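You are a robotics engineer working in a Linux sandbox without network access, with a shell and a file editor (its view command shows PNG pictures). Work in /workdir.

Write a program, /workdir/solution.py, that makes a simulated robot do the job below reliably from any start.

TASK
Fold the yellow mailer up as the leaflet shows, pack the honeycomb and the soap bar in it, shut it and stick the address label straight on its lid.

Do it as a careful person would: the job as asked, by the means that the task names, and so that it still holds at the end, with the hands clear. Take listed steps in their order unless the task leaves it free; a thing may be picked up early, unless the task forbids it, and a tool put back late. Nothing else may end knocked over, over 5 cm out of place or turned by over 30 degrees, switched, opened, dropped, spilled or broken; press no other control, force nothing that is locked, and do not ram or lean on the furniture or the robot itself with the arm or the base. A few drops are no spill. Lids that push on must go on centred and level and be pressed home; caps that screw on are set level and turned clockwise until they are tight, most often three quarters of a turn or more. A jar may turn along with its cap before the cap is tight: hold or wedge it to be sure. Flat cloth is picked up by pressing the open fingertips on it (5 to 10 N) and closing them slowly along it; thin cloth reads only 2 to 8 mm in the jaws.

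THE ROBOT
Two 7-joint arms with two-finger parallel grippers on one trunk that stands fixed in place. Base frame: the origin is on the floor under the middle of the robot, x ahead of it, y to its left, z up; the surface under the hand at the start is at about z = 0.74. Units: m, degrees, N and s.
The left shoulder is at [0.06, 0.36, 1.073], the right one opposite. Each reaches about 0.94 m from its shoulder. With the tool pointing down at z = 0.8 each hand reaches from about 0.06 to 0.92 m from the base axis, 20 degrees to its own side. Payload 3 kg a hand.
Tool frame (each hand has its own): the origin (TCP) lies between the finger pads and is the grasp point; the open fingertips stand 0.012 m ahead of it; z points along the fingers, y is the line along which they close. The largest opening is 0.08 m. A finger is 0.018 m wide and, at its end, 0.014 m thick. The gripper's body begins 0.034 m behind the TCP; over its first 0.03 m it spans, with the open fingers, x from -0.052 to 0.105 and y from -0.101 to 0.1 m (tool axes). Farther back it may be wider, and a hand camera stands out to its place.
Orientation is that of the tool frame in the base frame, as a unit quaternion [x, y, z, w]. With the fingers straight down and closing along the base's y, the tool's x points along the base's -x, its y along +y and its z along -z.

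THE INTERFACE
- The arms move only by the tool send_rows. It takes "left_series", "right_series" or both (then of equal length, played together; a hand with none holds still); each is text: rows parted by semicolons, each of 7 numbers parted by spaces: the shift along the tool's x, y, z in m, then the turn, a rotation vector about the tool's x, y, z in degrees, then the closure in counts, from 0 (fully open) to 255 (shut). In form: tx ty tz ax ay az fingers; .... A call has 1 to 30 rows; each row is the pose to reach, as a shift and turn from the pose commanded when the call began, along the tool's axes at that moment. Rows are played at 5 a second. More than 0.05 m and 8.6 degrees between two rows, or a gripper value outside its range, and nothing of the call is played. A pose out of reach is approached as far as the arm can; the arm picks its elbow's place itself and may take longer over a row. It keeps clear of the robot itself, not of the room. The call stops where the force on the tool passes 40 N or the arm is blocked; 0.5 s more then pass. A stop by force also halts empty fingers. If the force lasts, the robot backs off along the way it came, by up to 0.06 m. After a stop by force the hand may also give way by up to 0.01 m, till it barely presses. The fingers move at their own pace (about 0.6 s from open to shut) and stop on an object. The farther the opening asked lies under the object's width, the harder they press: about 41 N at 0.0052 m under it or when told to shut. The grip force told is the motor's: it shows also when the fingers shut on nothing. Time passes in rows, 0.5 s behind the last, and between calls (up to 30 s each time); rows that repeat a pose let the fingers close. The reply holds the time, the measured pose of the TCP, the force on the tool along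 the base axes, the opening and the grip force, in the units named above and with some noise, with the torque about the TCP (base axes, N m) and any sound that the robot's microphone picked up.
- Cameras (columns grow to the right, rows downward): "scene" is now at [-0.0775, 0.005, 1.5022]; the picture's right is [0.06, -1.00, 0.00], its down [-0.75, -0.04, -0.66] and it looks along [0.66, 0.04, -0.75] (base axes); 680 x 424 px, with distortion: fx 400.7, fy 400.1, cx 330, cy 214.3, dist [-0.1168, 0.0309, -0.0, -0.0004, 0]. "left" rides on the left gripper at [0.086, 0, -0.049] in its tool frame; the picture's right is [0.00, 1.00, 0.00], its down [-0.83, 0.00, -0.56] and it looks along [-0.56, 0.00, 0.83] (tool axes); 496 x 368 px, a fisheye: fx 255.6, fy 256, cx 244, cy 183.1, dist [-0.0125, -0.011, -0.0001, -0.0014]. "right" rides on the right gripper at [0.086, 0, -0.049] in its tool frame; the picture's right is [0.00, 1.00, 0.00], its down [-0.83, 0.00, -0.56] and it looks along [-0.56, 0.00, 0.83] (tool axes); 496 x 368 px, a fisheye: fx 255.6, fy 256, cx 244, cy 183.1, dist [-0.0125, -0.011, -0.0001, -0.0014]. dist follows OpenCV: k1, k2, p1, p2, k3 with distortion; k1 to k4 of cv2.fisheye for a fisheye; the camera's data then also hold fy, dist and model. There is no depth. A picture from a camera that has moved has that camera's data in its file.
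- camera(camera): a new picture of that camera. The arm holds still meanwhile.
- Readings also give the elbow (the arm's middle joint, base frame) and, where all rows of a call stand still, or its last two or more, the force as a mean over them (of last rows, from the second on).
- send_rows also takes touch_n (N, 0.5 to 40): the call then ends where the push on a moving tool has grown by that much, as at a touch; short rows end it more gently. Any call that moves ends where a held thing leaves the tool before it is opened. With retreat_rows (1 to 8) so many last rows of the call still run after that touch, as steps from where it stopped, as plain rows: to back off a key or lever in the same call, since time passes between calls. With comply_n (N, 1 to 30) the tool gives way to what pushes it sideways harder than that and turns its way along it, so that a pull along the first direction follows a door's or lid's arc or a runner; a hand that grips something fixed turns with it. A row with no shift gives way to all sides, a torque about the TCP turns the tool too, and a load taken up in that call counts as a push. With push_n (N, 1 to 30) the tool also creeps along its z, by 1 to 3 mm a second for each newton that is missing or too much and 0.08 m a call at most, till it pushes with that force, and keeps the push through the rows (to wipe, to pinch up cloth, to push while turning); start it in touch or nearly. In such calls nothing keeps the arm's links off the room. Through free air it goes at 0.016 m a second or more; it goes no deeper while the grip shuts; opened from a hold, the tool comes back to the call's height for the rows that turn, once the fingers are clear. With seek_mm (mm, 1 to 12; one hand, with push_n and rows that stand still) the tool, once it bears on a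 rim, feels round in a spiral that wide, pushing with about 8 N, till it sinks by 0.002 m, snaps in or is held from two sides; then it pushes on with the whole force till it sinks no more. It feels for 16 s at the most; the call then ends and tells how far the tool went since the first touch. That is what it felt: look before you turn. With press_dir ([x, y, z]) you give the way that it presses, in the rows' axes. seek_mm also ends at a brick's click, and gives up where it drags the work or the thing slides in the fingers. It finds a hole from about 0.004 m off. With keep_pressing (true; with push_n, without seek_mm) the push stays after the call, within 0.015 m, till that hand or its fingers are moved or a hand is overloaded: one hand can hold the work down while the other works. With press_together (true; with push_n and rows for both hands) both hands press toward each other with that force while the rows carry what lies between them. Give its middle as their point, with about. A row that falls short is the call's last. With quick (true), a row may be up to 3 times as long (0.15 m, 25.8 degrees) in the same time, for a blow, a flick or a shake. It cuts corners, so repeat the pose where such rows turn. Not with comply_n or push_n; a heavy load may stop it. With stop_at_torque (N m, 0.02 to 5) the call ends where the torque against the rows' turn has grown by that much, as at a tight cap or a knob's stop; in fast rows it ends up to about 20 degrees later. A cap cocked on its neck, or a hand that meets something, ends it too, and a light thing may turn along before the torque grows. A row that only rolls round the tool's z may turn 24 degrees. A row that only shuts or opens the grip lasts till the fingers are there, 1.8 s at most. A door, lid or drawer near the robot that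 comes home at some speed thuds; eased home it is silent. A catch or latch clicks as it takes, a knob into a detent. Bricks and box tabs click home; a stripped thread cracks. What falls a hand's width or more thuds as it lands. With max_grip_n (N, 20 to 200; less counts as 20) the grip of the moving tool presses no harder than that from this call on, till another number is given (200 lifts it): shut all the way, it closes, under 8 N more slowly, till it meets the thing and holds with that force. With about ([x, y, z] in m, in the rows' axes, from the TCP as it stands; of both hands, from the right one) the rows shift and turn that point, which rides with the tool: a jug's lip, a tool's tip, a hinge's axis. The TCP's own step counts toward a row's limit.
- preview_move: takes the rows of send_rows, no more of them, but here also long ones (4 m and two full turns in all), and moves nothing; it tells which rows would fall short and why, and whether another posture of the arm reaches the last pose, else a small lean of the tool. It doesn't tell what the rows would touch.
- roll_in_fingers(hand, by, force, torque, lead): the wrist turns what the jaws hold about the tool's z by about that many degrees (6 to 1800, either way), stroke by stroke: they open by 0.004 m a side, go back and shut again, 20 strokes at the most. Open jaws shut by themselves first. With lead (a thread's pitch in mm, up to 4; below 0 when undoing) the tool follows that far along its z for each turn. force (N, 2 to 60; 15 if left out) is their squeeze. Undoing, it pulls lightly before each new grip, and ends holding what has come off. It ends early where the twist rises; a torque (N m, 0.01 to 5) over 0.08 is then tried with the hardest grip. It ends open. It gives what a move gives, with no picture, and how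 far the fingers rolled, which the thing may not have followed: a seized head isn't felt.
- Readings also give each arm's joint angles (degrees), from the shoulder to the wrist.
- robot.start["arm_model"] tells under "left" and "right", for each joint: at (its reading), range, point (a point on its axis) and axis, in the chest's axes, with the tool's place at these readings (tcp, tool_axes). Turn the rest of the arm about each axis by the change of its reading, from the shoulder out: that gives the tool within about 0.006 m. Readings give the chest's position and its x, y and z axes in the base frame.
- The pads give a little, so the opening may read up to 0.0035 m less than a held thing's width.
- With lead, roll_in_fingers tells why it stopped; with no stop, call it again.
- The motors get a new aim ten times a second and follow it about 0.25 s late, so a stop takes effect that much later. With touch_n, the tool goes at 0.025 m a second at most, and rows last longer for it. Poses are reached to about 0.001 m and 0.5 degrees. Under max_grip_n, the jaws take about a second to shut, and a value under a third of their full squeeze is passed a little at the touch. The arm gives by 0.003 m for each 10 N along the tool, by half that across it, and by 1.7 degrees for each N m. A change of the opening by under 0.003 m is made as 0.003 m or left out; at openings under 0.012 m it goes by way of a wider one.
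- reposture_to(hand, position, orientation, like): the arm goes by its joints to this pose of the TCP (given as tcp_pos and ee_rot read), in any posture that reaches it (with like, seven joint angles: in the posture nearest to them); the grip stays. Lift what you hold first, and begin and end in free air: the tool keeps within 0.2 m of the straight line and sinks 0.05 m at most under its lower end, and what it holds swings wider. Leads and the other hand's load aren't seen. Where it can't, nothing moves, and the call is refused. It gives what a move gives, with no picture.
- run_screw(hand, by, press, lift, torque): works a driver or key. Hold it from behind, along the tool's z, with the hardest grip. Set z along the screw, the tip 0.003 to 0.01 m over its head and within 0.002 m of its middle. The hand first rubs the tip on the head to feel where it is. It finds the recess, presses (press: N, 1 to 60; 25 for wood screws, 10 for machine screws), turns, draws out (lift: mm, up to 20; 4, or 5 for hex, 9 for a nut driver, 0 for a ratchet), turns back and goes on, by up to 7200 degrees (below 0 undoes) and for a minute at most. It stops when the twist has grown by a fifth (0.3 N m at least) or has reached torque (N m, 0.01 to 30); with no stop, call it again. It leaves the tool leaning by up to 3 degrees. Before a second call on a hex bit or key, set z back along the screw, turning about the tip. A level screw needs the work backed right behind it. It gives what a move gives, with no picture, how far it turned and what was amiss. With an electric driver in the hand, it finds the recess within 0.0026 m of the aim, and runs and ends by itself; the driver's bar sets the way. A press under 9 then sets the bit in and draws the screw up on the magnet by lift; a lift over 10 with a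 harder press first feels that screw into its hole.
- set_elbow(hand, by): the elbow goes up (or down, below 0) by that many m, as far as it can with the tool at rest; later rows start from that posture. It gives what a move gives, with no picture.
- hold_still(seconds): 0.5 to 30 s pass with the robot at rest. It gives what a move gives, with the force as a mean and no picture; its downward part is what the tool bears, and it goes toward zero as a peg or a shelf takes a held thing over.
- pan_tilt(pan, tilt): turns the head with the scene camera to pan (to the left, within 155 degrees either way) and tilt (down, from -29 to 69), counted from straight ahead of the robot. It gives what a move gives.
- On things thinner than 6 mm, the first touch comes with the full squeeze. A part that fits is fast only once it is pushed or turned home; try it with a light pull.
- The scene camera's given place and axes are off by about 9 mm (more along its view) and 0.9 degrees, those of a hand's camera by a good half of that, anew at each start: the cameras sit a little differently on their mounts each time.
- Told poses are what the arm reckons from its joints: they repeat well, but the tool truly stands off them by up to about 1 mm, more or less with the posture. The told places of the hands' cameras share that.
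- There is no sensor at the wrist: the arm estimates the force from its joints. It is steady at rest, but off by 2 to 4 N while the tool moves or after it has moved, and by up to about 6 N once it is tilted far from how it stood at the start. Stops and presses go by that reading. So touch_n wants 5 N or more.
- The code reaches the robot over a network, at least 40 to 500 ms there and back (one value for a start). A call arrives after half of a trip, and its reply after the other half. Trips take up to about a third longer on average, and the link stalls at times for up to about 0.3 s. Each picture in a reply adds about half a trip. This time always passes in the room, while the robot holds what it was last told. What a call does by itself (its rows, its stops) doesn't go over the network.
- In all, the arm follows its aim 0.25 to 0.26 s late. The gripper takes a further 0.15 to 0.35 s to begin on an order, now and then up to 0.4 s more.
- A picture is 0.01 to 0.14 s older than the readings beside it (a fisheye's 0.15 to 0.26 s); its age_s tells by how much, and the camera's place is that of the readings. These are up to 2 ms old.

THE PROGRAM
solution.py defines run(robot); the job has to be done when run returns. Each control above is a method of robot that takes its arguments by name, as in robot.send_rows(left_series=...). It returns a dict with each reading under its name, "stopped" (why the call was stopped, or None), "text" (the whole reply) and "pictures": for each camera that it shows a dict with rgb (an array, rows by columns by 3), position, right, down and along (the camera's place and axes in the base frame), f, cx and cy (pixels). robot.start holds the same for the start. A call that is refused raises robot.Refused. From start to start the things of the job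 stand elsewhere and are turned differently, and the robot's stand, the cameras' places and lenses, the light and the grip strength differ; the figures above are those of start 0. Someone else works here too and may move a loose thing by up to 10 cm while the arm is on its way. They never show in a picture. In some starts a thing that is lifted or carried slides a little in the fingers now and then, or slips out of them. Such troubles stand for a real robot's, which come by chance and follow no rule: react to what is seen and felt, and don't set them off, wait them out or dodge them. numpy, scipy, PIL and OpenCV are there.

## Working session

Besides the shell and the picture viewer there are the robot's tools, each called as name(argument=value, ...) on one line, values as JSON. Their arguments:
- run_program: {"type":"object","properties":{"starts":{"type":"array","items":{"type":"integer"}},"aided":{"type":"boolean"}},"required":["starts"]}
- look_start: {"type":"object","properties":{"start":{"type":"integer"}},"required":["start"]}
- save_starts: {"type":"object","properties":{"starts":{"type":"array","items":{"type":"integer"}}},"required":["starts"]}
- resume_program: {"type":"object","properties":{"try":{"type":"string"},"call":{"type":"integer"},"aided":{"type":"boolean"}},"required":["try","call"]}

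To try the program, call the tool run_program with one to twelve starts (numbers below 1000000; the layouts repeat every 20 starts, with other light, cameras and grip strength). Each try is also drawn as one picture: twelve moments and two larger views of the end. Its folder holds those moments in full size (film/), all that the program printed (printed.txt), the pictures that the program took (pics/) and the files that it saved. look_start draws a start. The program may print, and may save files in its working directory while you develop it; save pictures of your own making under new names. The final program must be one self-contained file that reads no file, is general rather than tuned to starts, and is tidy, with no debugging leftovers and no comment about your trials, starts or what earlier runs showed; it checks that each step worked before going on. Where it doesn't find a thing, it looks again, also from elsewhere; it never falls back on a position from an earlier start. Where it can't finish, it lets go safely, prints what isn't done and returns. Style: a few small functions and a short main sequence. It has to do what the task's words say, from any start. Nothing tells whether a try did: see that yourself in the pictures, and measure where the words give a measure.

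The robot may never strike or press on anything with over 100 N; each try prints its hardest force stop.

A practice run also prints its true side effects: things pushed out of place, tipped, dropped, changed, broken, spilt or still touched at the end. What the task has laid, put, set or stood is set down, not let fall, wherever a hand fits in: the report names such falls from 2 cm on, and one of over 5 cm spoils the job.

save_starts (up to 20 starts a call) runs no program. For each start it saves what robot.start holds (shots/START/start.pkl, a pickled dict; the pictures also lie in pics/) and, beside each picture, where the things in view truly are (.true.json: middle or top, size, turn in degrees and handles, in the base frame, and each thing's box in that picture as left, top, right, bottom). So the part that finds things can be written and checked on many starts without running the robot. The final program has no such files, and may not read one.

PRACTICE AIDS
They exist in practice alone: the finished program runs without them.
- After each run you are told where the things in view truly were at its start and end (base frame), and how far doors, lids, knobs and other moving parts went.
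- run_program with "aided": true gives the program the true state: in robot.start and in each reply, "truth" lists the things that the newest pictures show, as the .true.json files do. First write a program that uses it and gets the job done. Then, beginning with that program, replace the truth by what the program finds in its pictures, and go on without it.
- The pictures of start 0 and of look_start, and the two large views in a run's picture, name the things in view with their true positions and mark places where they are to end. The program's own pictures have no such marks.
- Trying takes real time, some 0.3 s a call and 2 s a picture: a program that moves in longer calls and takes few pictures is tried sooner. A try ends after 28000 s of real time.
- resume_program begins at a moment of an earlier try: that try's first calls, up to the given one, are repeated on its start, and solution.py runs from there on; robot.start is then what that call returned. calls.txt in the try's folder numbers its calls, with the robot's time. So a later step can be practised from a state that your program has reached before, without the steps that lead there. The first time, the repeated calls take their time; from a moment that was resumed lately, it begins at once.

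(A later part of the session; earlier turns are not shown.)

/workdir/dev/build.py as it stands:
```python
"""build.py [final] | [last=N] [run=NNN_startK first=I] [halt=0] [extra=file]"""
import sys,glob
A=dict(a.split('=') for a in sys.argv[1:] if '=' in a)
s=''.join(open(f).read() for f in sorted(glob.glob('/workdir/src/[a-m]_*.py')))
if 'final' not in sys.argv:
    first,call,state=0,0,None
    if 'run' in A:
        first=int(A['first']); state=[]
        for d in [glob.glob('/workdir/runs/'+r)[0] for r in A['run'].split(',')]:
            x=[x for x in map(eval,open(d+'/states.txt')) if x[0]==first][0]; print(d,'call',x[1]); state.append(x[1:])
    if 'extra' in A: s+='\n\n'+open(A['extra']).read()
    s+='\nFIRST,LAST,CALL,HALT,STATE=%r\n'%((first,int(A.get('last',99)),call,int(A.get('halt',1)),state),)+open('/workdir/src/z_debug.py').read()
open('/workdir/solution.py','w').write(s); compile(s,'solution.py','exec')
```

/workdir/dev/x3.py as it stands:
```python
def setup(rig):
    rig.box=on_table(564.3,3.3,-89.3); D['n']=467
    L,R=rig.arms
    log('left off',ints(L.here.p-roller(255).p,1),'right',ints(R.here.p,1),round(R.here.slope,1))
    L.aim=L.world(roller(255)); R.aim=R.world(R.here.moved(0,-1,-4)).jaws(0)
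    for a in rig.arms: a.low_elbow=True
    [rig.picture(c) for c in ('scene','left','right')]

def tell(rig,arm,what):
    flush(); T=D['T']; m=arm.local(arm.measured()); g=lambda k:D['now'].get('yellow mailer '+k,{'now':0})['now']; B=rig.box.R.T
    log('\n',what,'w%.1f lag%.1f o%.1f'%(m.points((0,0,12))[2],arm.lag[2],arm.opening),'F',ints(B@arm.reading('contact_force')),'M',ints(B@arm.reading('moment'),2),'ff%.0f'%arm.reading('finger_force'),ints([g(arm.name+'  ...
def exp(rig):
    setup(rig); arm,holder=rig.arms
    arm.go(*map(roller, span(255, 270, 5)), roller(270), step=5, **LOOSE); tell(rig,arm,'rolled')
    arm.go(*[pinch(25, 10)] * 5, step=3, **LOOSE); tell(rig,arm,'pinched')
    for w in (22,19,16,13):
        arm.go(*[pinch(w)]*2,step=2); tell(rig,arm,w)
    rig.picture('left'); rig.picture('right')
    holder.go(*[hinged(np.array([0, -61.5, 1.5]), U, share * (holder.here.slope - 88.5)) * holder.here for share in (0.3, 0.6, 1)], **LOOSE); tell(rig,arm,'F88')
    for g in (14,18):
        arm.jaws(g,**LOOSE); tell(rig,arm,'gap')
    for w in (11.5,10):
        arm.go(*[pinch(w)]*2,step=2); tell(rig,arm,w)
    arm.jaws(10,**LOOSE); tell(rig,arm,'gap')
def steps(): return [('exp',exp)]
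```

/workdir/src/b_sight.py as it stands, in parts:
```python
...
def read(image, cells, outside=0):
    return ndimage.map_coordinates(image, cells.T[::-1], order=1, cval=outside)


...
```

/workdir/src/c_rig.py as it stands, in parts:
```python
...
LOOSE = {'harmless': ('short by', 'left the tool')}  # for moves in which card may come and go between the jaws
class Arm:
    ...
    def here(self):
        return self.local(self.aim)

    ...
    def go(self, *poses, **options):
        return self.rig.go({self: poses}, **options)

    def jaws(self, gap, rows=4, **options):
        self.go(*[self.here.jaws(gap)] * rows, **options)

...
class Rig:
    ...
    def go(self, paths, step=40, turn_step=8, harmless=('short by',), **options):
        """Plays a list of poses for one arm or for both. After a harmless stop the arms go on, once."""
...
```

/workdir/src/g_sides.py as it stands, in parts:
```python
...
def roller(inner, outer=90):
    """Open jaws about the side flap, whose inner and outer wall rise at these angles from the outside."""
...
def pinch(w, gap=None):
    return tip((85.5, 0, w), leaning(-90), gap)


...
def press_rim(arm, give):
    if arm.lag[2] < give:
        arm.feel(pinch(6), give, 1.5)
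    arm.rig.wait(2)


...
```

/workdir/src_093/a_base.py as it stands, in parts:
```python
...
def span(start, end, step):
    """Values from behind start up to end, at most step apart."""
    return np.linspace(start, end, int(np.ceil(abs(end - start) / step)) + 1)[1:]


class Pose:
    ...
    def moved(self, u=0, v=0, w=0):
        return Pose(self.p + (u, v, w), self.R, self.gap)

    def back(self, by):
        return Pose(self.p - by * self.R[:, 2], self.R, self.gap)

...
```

resume_program(try="093_start113", call=467, aided=true)

```text
start 113: the program ran to its end; ended at 709 s after 22 calls; force stops 0; side effects: hp box front is still touched; hp box right front ear is still touched; hp box left side is still touched; hp box left inner is still touched; hp box left roll is still touched; picture: runs/096_start113/film.png
truly, at the start (base frame, m): yellow mailer middle [0.736, -0.034, 0.741], turned 78.0 degrees; honeycomb middle [0.812, 0.34, 0.75], turned -55.0 degrees; yellow mailer inside top [0.732, -0.033, 0.743], turned 78.0 degrees; soap bar middle [0.553, 0.22, 0.749], turned -135.0 degrees; address label middle [0.493, -0.393, 0.815], turned -73.0 degrees; yellow mailer left back ear middle [0.622, -0.124, 0.741], turned to 0.0 degrees (shut 90.0, open 0.0); yellow mailer right lid wing middle [0.576, 0.104, 0.741], turned to 0.0 degrees (shut 90.0, open 0.0); yellow mailer left inner wall middle [0.695, -0.219, 0.741], turned to 0.0 degrees (shut 90.0, open 0.0); yellow mailer left wall top middle [0.702, -0.185, 0.741], turned to 0.0 degrees (shut 90.0, open 0.0); yellow mailer left outer wall middle [0.71, -0.151, 0.741], turned to 0.0 degrees (shut 90.0, open 0.0); yellow mailer left lid wing middle [0.533, -0.092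, 0.741], turned to 0.0 degrees (shut 90.0, open 0.0); label feeder middle [0.524, -0.383, 0.777], turned -73.0 degrees; yellow mailer tuck flap middle [0.47, 0.024, 0.741], turned to -0.0 degrees (shut 90.0, open 0.0); yellow mailer right back ear middle [0.67, 0.095, 0.741], turned to 0.0 degrees (shut 90.0, open 0.0); yellow mailer back wall middle [0.645, -0.014, 0.741], turned to -0.0 degrees (shut 90.0, open 0.0); yellow mailer lid middle [0.555, 0.006, 0.741], turned to -0.0 degrees (shut 90.0, open 0.0)
truly, at the end (base frame, m): yellow mailer middle [0.562, 0.002, 0.741], turned -90.0 degrees; honeycomb middle [0.485, 0.362, 0.75], turned 1.0 degrees; yellow mailer inside top [0.566, 0.002, 0.743], turned -90.0 degrees; soap bar middle [0.606, 0.38, 0.749], turned -1.0 degrees; address label middle [0.493, -0.393, 0.815], turned -73.0 degrees; yellow mailer left inner wall middle [0.562, 0.08, 0.776], turned to 101.9 degrees (shut 90.0, open 0.0); yellow mailer left outer wall middle [0.562, 0.091, 0.773], turned to 90.2 degrees (shut 90.0, open 0.0); yellow mailer right front ear middle [0.5, -0.11, 0.772], turned to 0.1 degrees (shut 90.0, open 0.0); yellow mailer left wall top middle [0.562, 0.087, 0.806], turned to 71.2 degrees (shut 90.0, open 0.0); yellow mailer left front ear middle [0.528, 0.088, 0.772], turned to 89.8 degrees (shut 90.0, open 0.0); yellow mailer left back ear middle [0.6, 0.087, 0.775], turned to 91.2 degrees (shut 90.0, open 0.0); yellow mailer right outer wall middle [0.561, -0.118, 0.742], turned to 0.6 degrees (shut 90.0, open 0.0); yellow mailer front wall middle [0.5, 0.003, 0.773], turned to 90.4 degrees (shut 90.0, open 0.0); yellow mailer right back ear middle [0.599, -0.082, 0.775], turned to 91.8 degrees (shut 90.0, open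 0.0); yellow mailer right wall top middle [0.561, -0.152, 0.742], turned to 0.1 degrees (shut 90.0, open 0.0); yellow mailer back wall middle [0.627, 0.002, 0.773], turned to 83.0 degrees (shut 90.0, open 0.0)
truly, parts that move: yellow mailer left back ear turns from 90 (shut) to 0 (open) degrees: 0 at the start, 0 to 91.2 on the way, 91.2 at the end; yellow mailer right lid wing turns from 90 (shut) to 0 (open) degrees: 0 at the start, 0 to 0 on the way, 0 at the end; yellow mailer left inner wall turns from 90 (shut) to 0 (open) degrees: 0 at the start, 0 to 108.6 on the way, 101.9 at the end; yellow mailer left wall top turns from 90 (shut) to 0 (open) degrees: 0 at the start, 0 to 73.3 on the way, 71.2 at the end; yellow mailer left outer wall turns from 90 (shut) to 0 (open) degrees: 0 at the start, 0 to 90.3 on the way, 90.2 at the end; yellow mailer left lid wing turns from 90 (shut) to 0 (open) degrees: 0 at the start, 0 to 0 on the way, 0 at the end; yellow mailer tuck flap turns from 90 (shut) to 0 (open) degrees: -0 at the start, -0 to -0 on the way, -0 at the end; yellow mailer right back ear turns from 90 (shut) to 0 (open) degrees: 0 at the start, 0 to 92.4 on the way, 91.8 at the end
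```

```bash
cd /workdir; r=$(ls runs | tail -1); grep -E "^ |click|TROUB" runs/$r/log.txt | cut -c1-150; python3 - <<'E'
import cv2,glob,numpy as np
r=sorted(glob.glob('/workdir/runs/*'))[-1]
I=[cv2.resize(cv2.imread(sorted(glob.glob(r+'/pics/*_%s.png'%c))[-1]),None,fx=1.4,fy=1.4) for c in ('left','right')]
cv2.imwrite('/tmp/m.png',np.hstack(I))
E
```

```text
 rolled w26.7 lag1.2 o11.2 F -1,-2,7 M -0.02,-0.25,0.11 ff4 89.8,69.5,107.7,0.0,86.5,91.3
 pinched w26.6 lag1.6 o10.8 F -1,-2,6 M -0.02,-0.24,0.12 ff4 89.8,69.5,108.3,0.0,86.5,91.3
 22 w23.9 lag1.9 o10.8 F 1,-1,7 M 0.06,-0.21,0.10 ff4 89.8,69.5,108.5,0.0,86.5,91.3
 19 w22.5 lag3.5 o10.6 F -1,-2,10 M 0.10,-0.20,0.08 ff4 89.8,69.4,108.6,0.0,86.5,91.3
 16 w22.2 lag6.2 o10.8 F -2,-4,16 M 0.14,-0.17,0.10 ff3 89.9,69.5,108.6,0.0,86.5,91.3
 13 w21.9 lag8.9 o10.8 F -4,-5,21 M 0.16,-0.18,0.10 ff4 89.9,69.5,108.6,0.0,86.5,91.3
 F88 w21.8 lag8.8 o10.8 F -2,-4,22 M 0.24,-0.09,-0.06 ff3 89.8,69.5,108.6,89.6,83.1,91.3
 gap w21.9 lag8.9 o14.6 F -0,0,1 M -0.15,-0.20,0.04 ff0 89.7,68.5,106.9,89.6,83.0,90.7
 gap w22.1 lag9.1 o17.8 F -1,0,1 M -0.14,-0.18,0.05 ff0 89.5,67.7,105.1,89.6,82.8,90.7
 11.5 w21.4 lag9.9 o18.0 F -1,-7,26 M 0.06,-0.21,-0.11 ff1 89.4,73.3,99.3,89.5,83.0,90.5
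 10 w21.4 lag11.4 o18.0 F -1,-7,28 M -0.01,-0.19,-0.12 ff1 89.4,73.3,99.2,89.6,83.1,90.5
 gap w21.4 lag11.4 o14.0 F 2,-8,28 M -0.18,-0.50,0.02 ff15 90.3,71.2,101.9,91.2,83.0,90.4
```

```bash
cd /workdir
python3 - <<'E'
s=open('dev/x3.py').read()
s=s[:s.index('def exp')]+'''
def exp(rig):
    setup(rig); arm,holder=rig.arms
    arm.go(*map(roller, span(255, 270, 5)), roller(270), step=5, **LOOSE); tell(rig,arm,'rolled')
    arm.jaws(22,**LOOSE)
    arm.go(*[pinch(25, 11.5)] * 5, step=3, **LOOSE); tell(rig,arm,'pinched')
    press_rim(arm,6); tell(rig,arm,'pressed')
    for d in (1,1,1,1,1,1,-2,-2,-2):
        arm.go(arm.here.moved(d),step=0.35,**LOOSE); tell(rig,arm,d)
    press_rim(arm,10); tell(rig,arm,'pressed')
    arm.jaws(22,**LOOSE); tell(rig,arm,'gap')
def steps(): return [('exp',exp)]
'''
open('dev/x3.py','w').write(s)
E
python3 dev/build.py extra=dev/x3.py
```

```text
(no output)
```

resume_program(try="093_start113", call=467, aided=true)

```text
start 113: the program ran to its end; ended at 726 s after 32 calls; force stops 0; side effects: hp box front is still touched; hp box right front ear is still touched; hp box left inner is still touched; hp box right back ear is still touched; picture: runs/097_start113/film.png
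truly, at the start (base frame, m): yellow mailer middle [0.736, -0.034, 0.741], turned 78.0 degrees; honeycomb middle [0.812, 0.34, 0.75], turned -55.0 degrees; yellow mailer inside top [0.732, -0.033, 0.743], turned 78.0 degrees; soap bar middle [0.553, 0.22, 0.749], turned -135.0 degrees; address label middle [0.493, -0.393, 0.815], turned -73.0 degrees; yellow mailer left back ear middle [0.622, -0.124, 0.741], turned to 0.0 degrees (shut 90.0, open 0.0); yellow mailer right lid wing middle [0.576, 0.104, 0.741], turned to 0.0 degrees (shut 90.0, open 0.0); yellow mailer left inner wall middle [0.695, -0.219, 0.741], turned to 0.0 degrees (shut 90.0, open 0.0); yellow mailer left wall top middle [0.702, -0.185, 0.741], turned to 0.0 degrees (shut 90.0, open 0.0); yellow mailer left outer wall middle [0.71, -0.151, 0.741], turned to 0.0 degrees (shut 90.0, open 0.0); yellow mailer left lid wing middle [0.533, -0.092, 0.741], turned to 0.0 degrees (shut 90.0, open 0.0); label feeder middle [0.524, -0.383, 0.777], turned -73.0 degrees; yellow mailer tuck flap middle [0.47, 0.024, 0.741], turned to -0.0 degrees (shut 90.0, open 0.0); yellow mailer right back ear middle [0.67, 0.095, 0.741], turned to 0.0 degrees (shut 90.0, open 0.0); yellow mailer back wall middle [0.645, -0.014, 0.741], turned to -0.0 degrees (shut 90.0, open 0.0); yellow mailer lid middle [0.555, 0.006, 0.741], turned to -0.0 degrees (shut 90.0, open 0.0)
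truly, at the end (base frame, m): yellow mailer middle [0.562, 0.004, 0.742], turned -89.0 degrees; honeycomb middle [0.485, 0.362, 0.75], turned 1.0 degrees; yellow mailer inside top [0.566, 0.004, 0.743], turned -89.0 degrees; soap bar middle [0.606, 0.38, 0.749], turned -1.0 degrees; address label middle [0.493, -0.393, 0.815], turned -73.0 degrees; yellow mailer left outer wall middle [0.561, 0.093, 0.773], turned to 89.5 degrees (shut 90.0, open 0.0); yellow mailer left inner wall middle [0.562, 0.081, 0.777], turned to 102.5 degrees (shut 90.0, open 0.0); yellow mailer right front ear middle [0.502, -0.109, 0.772], turned to -1.9 degrees (shut 90.0, open 0.0); yellow mailer left wall top middle [0.561, 0.09, 0.806], turned to 67.9 degrees (shut 90.0, open 0.0); yellow mailer left back ear middle [0.599, 0.09, 0.775], turned to 89.6 degrees (shut 90.0, open 0.0); yellow mailer left front ear middle [0.528, 0.089, 0.771], turned to 89.6 degrees (shut 90.0, open 0.0); yellow mailer right outer wall middle [0.563, -0.116, 0.742], turned to 0.6 degrees (shut 90.0, open 0.0); yellow mailer front wall middle [0.502, 0.003, 0.773], turned to 91.4 degrees (shut 90.0, open 0.0); yellow mailer right back ear middle [0.601, -0.08, 0.775], turned to 90.9 degrees (shut 90.0, open 0.0); yellow mailer right wall top middle [0.564, -0.151, 0.742], turned to 0.1 degrees (shut 90.0, open 0.0); yellow mailer back wall middle [0.628, 0.005, 0.773], turned to 83.2 degrees (shut 90.0, open 0.0)
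truly, parts that move: yellow mailer left back ear turns from 90 (shut) to 0 (open) degrees: 0 at the start, 0 to 89.6 on the way, 89.6 at the end; yellow mailer right lid wing turns from 90 (shut) to 0 (open) degrees: 0 at the start, 0 to 0 on the way, 0 at the end; yellow mailer left inner wall turns from 90 (shut) to 0 (open) degrees: 0 at the start, 0 to 110.4 on the way, 102.5 at the end; yellow mailer left wall top turns from 90 (shut) to 0 (open) degrees: 0 at the start, 0 to 73.3 on the way, 67.9 at the end; yellow mailer left outer wall turns from 90 (shut) to 0 (open) degrees: 0 at the start, 0 to 89.9 on the way, 89.5 at the end; yellow mailer left lid wing turns from 90 (shut) to 0 (open) degrees: 0 at the start, 0 to 0 on the way, 0 at the end; yellow mailer tuck flap turns from 90 (shut) to 0 (open) degrees: -0 at the start, -0 to -0 on the way, -0 at the end; yellow mailer right back ear turns from 90 (shut) to 0 (open) degrees: 0 at the start, 0 to 92.4 on the way, 90.9 at the end
```

```bash
cd /workdir; r=$(ls runs | tail -1); grep -E "^ |click|TROUB|tab" runs/$r/log.txt | sed -E 's/ M [^ ]*//' | cut -c1-100
```

```text
468 wait setup:1334 F=91 B=86 lfe=90 rbe=92 Lo=89 Lt=73 Li=90 tab(64.7,8.0,88.9) box(0,-1,2,-1,1)
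474  exp:1342 lo=10.4 ro=3.0 B=83 Lt=68 Li=110 tab(80.4,5.6,89.9) ! stopped in row 4 (left hand): th
 rolled w25.8 lag0.3 o10.4 F -1,-2,0 ff1 89.9,68.5,109.9,0.0,83.1,91.3
476  exp:1343 lo=22.6 Lt=66 Li=103 tab(70.8,7.1,89.3)
477  exp:1344 lo=12.0 Li=110 tab(79.6,5.8,89.9)
 pinched w25.0 lag0.0 o12.0 F -1,-1,1 ff1 89.9,67.3,110.4,0.0,83.1,91.4
480  exp:1345 tab(79.0,5.7,89.9)
 pressed w21.7 lag6.9 o12.0 F -2,1,16 ff1 89.8,69.6,107.6,0.0,83.1,91.3
 1 w21.7 lag6.9 o12.0 F 1,1,16 ff1 89.8,69.6,107.6,0.0,83.1,91.3
 1 w21.7 lag6.9 o12.0 F 3,2,15 ff1 89.8,69.6,107.5,0.0,83.1,91.3
 1 w21.7 lag6.9 o12.0 F 6,3,15 ff2 89.8,69.6,107.5,0.0,83.1,91.3
 1 w21.7 lag6.9 o12.2 F 6,3,15 ff1 89.8,69.6,107.5,0.0,83.1,91.3
 1 w21.7 lag6.9 o12.4 F 8,1,15 ff2 89.7,69.6,107.5,0.0,83.2,91.3
 1 w21.7 lag6.9 o12.6 F 10,2,14 ff2 89.7,69.7,107.5,0.0,83.2,91.3
 -2 w21.7 lag6.9 o12.6 F 2,0,16 ff3 89.8,69.7,107.5,0.0,83.2,91.3
 -2 w21.7 lag6.9 o12.4 F -3,-2,17 ff2 89.8,69.7,107.6,0.0,83.2,91.3
 -2 w21.7 lag6.9 o12.2 F -5,-1,18 ff2 89.8,69.6,107.6,0.0,83.2,91.3
 pressed w21.7 lag11.3 o12.0 F -8,-5,29 ff0 89.9,69.7,107.6,0.0,83.2,91.3
499  exp:1349 llag(-0,0,12) lo=22.0 Li=102 tab(71.8,6.6,89.5)
 gap w22.1 lag11.7 o22.0 F 2,0,-0 ff0 89.5,67.9,102.5,0.0,83.2,91.4
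```

```bash
cd /workdir && ls && wc src/*.py
```

```text
dev
pics
runs
shots
solution.py
src
src_085
src_093
start0
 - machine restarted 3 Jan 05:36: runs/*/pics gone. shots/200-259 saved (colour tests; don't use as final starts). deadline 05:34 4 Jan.
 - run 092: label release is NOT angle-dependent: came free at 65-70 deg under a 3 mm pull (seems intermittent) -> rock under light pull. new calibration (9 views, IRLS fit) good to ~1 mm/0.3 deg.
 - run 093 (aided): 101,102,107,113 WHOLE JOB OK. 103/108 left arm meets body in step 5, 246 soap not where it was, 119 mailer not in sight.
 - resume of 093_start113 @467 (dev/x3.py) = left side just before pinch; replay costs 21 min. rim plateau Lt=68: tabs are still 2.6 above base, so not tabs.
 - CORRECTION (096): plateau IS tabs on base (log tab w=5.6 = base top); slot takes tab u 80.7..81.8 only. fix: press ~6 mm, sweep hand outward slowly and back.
  126   466  3575 src/a_base.py
  264  1749 13590 src/b_sight.py
  185   905  8281 src/c_rig.py
  149   657  5808 src/d_find.py
  118   710  5349 src/e_room.py
   71   418  3258 src/f_walls.py
  195  1016  8035 src/g_sides.py
  101   504  4118 src/h_lid.py
   88   468  3906 src/i_label.py
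   28   141  1357 src/m_main.py
  114   488  7124 src/z_debug.py
 1439  7522 64401 total
```

```bash
cd /workdir && cat dev/build.py dev/x3.py dev/ed.py dev/lg.sh dev/sq.sh
```

```text
"""build.py [final] | [last=N] [run=NNN_startK first=I] [halt=0] [extra=file]"""
import sys,glob
A=dict(a.split('=') for a in sys.argv[1:] if '=' in a)
s=''.join(open(f).read() for f in sorted(glob.glob('/workdir/src/[a-m]_*.py')))
if 'final' not in sys.argv:
    first,call,state=0,0,None
    if 'run' in A:
        first=int(A['first']); state=[]
        for d in [glob.glob('/workdir/runs/'+r)[0] for r in A['run'].split(',')]:
            x=[x for x in map(eval,open(d+'/states.txt')) if x[0]==first][0]; print(d,'call',x[1]); state.append(x[1:])
    if 'extra' in A: s+='\n\n'+open(A['extra']).read()
    s+='\nFIRST,LAST,CALL,HALT,STATE=%r\n'%((first,int(A.get('last',99)),call,int(A.get('halt',1)),state),)+open('/workdir/src/z_debug.py').read()
open('/workdir/solution.py','w').write(s); compile(s,'solution.py','exec')
def setup(rig):
    rig.box=on_table(564.3,3.3,-89.3); D['n']=467
    L,R=rig.arms
    log('left off',ints(L.here.p-roller(255).p,1),'right',ints(R.here.p,1),round(R.here.slope,1))
    L.aim=L.world(roller(255)); R.aim=R.world(R.here.moved(0,-1,-4)).jaws(0)
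    for a in rig.arms: a.low_elbow=True
    [rig.picture(c) for c in ('scene','left','right')]

def tell(rig,arm,what):
    flush(); T=D['T']; m=arm.local(arm.measured()); g=lambda k:D['now'].get('yellow mailer '+k,{'now':0})['now']; B=rig.box.R.T
    log('\n',what,'w%.1f lag%.1f o%.1f'%(m.points((0,0,12))[2],arm.lag[2],arm.opening),'F',ints(B@arm.reading('contact_force')),'M',ints(B@arm.reading('moment'),2),'ff%.0f'%arm.reading('finger_force'),ints([g(arm.name+' '+k) for k in ('outer wall','wall top','inner wall','back ear')]+[g('back wall'),g('front wall')],1))

def exp(rig):
    setup(rig); arm,holder=rig.arms
    arm.go(*map(roller, span(255, 270, 5)), roller(270), step=5, **LOOSE); tell(rig,arm,'rolled')
    arm.jaws(22,**LOOSE)
    arm.go(*[pinch(25, 11.5)] * 5, step=3, **LOOSE); tell(rig,arm,'pinched')
    press_rim(arm,6); tell(rig,arm,'pressed')
    for d in (1,1,1,1,1,1,-2,-2,-2):
        arm.go(arm.here.moved(d),step=0.35,**LOOSE); tell(rig,arm,d)
    press_rim(arm,10); tell(rig,arm,'pressed')
    arm.jaws(22,**LOOSE); tell(rig,arm,'gap')
def steps(): return [('exp',exp)]
def sub(f,old,new):
    p='/workdir/src/'+f+'.py'; s=open(p).read(); assert s.count(old)==1,(f,s.count(old),old[:60]); open(p,'w').write(s.replace(old,new))
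def fn(f,name,new):
    """replace a top-level function (or a method if new is indented)"""
    import re
    p='/workdir/src/'+f+'.py'; s=open(p).read(); ind='    ' if new.lstrip('\n').startswith('    ') else ''
    m=re.search(r'^%sdef %s\(.*?\n(?=\n+%s[^ \n]|\n+[^ \n]|\n*\Z)'%(ind,name,ind),s,re.S|re.M); assert m,name
    t=s[:m.start()]+new.strip('\n')+'\n'+s[m.end():] if new.strip() else s[:m.start()]+s[m.end():].lstrip('\n')
    open(p,'w').write(t)
#!/bin/bash
# lg.sh RUN [from call] [to call]: informative lines of a log
awk -v a=${2:-0} -v b=${3:-99999} '{ if ($1 ~ /^[0-9]+$/) n=$1; if (n>=a && n<=b) print }' /workdir/runs/$1*/log.txt | sed -E 's/<[a-z_:0-9<>]*//; s/ set_elbow/ e/; s/ \(the readings.*//; s/; the commanded.*//; s/out of reach, approached as far as the arm can/OOR/' | { [ -n "$NOQ" ] && sed -E 's/ [lr]q\([^)]*\)//g' || cat; } | grep -Ev '^[0-9]+ +(wait|camera|e)? *[a-z_:<0-9]* *$' | cut -c1-${W:-170}
#!/bin/bash
# squeezed log on one line
NOQ=1 W=130 /workdir/dev/lg.sh "$@" | sed -E 's/ (! |\/ )stopped in row.*/ !S/; s/ +[a-z_]+:[0-9]+//; s/! heard: //' | tr '\n' ';'; echo
```

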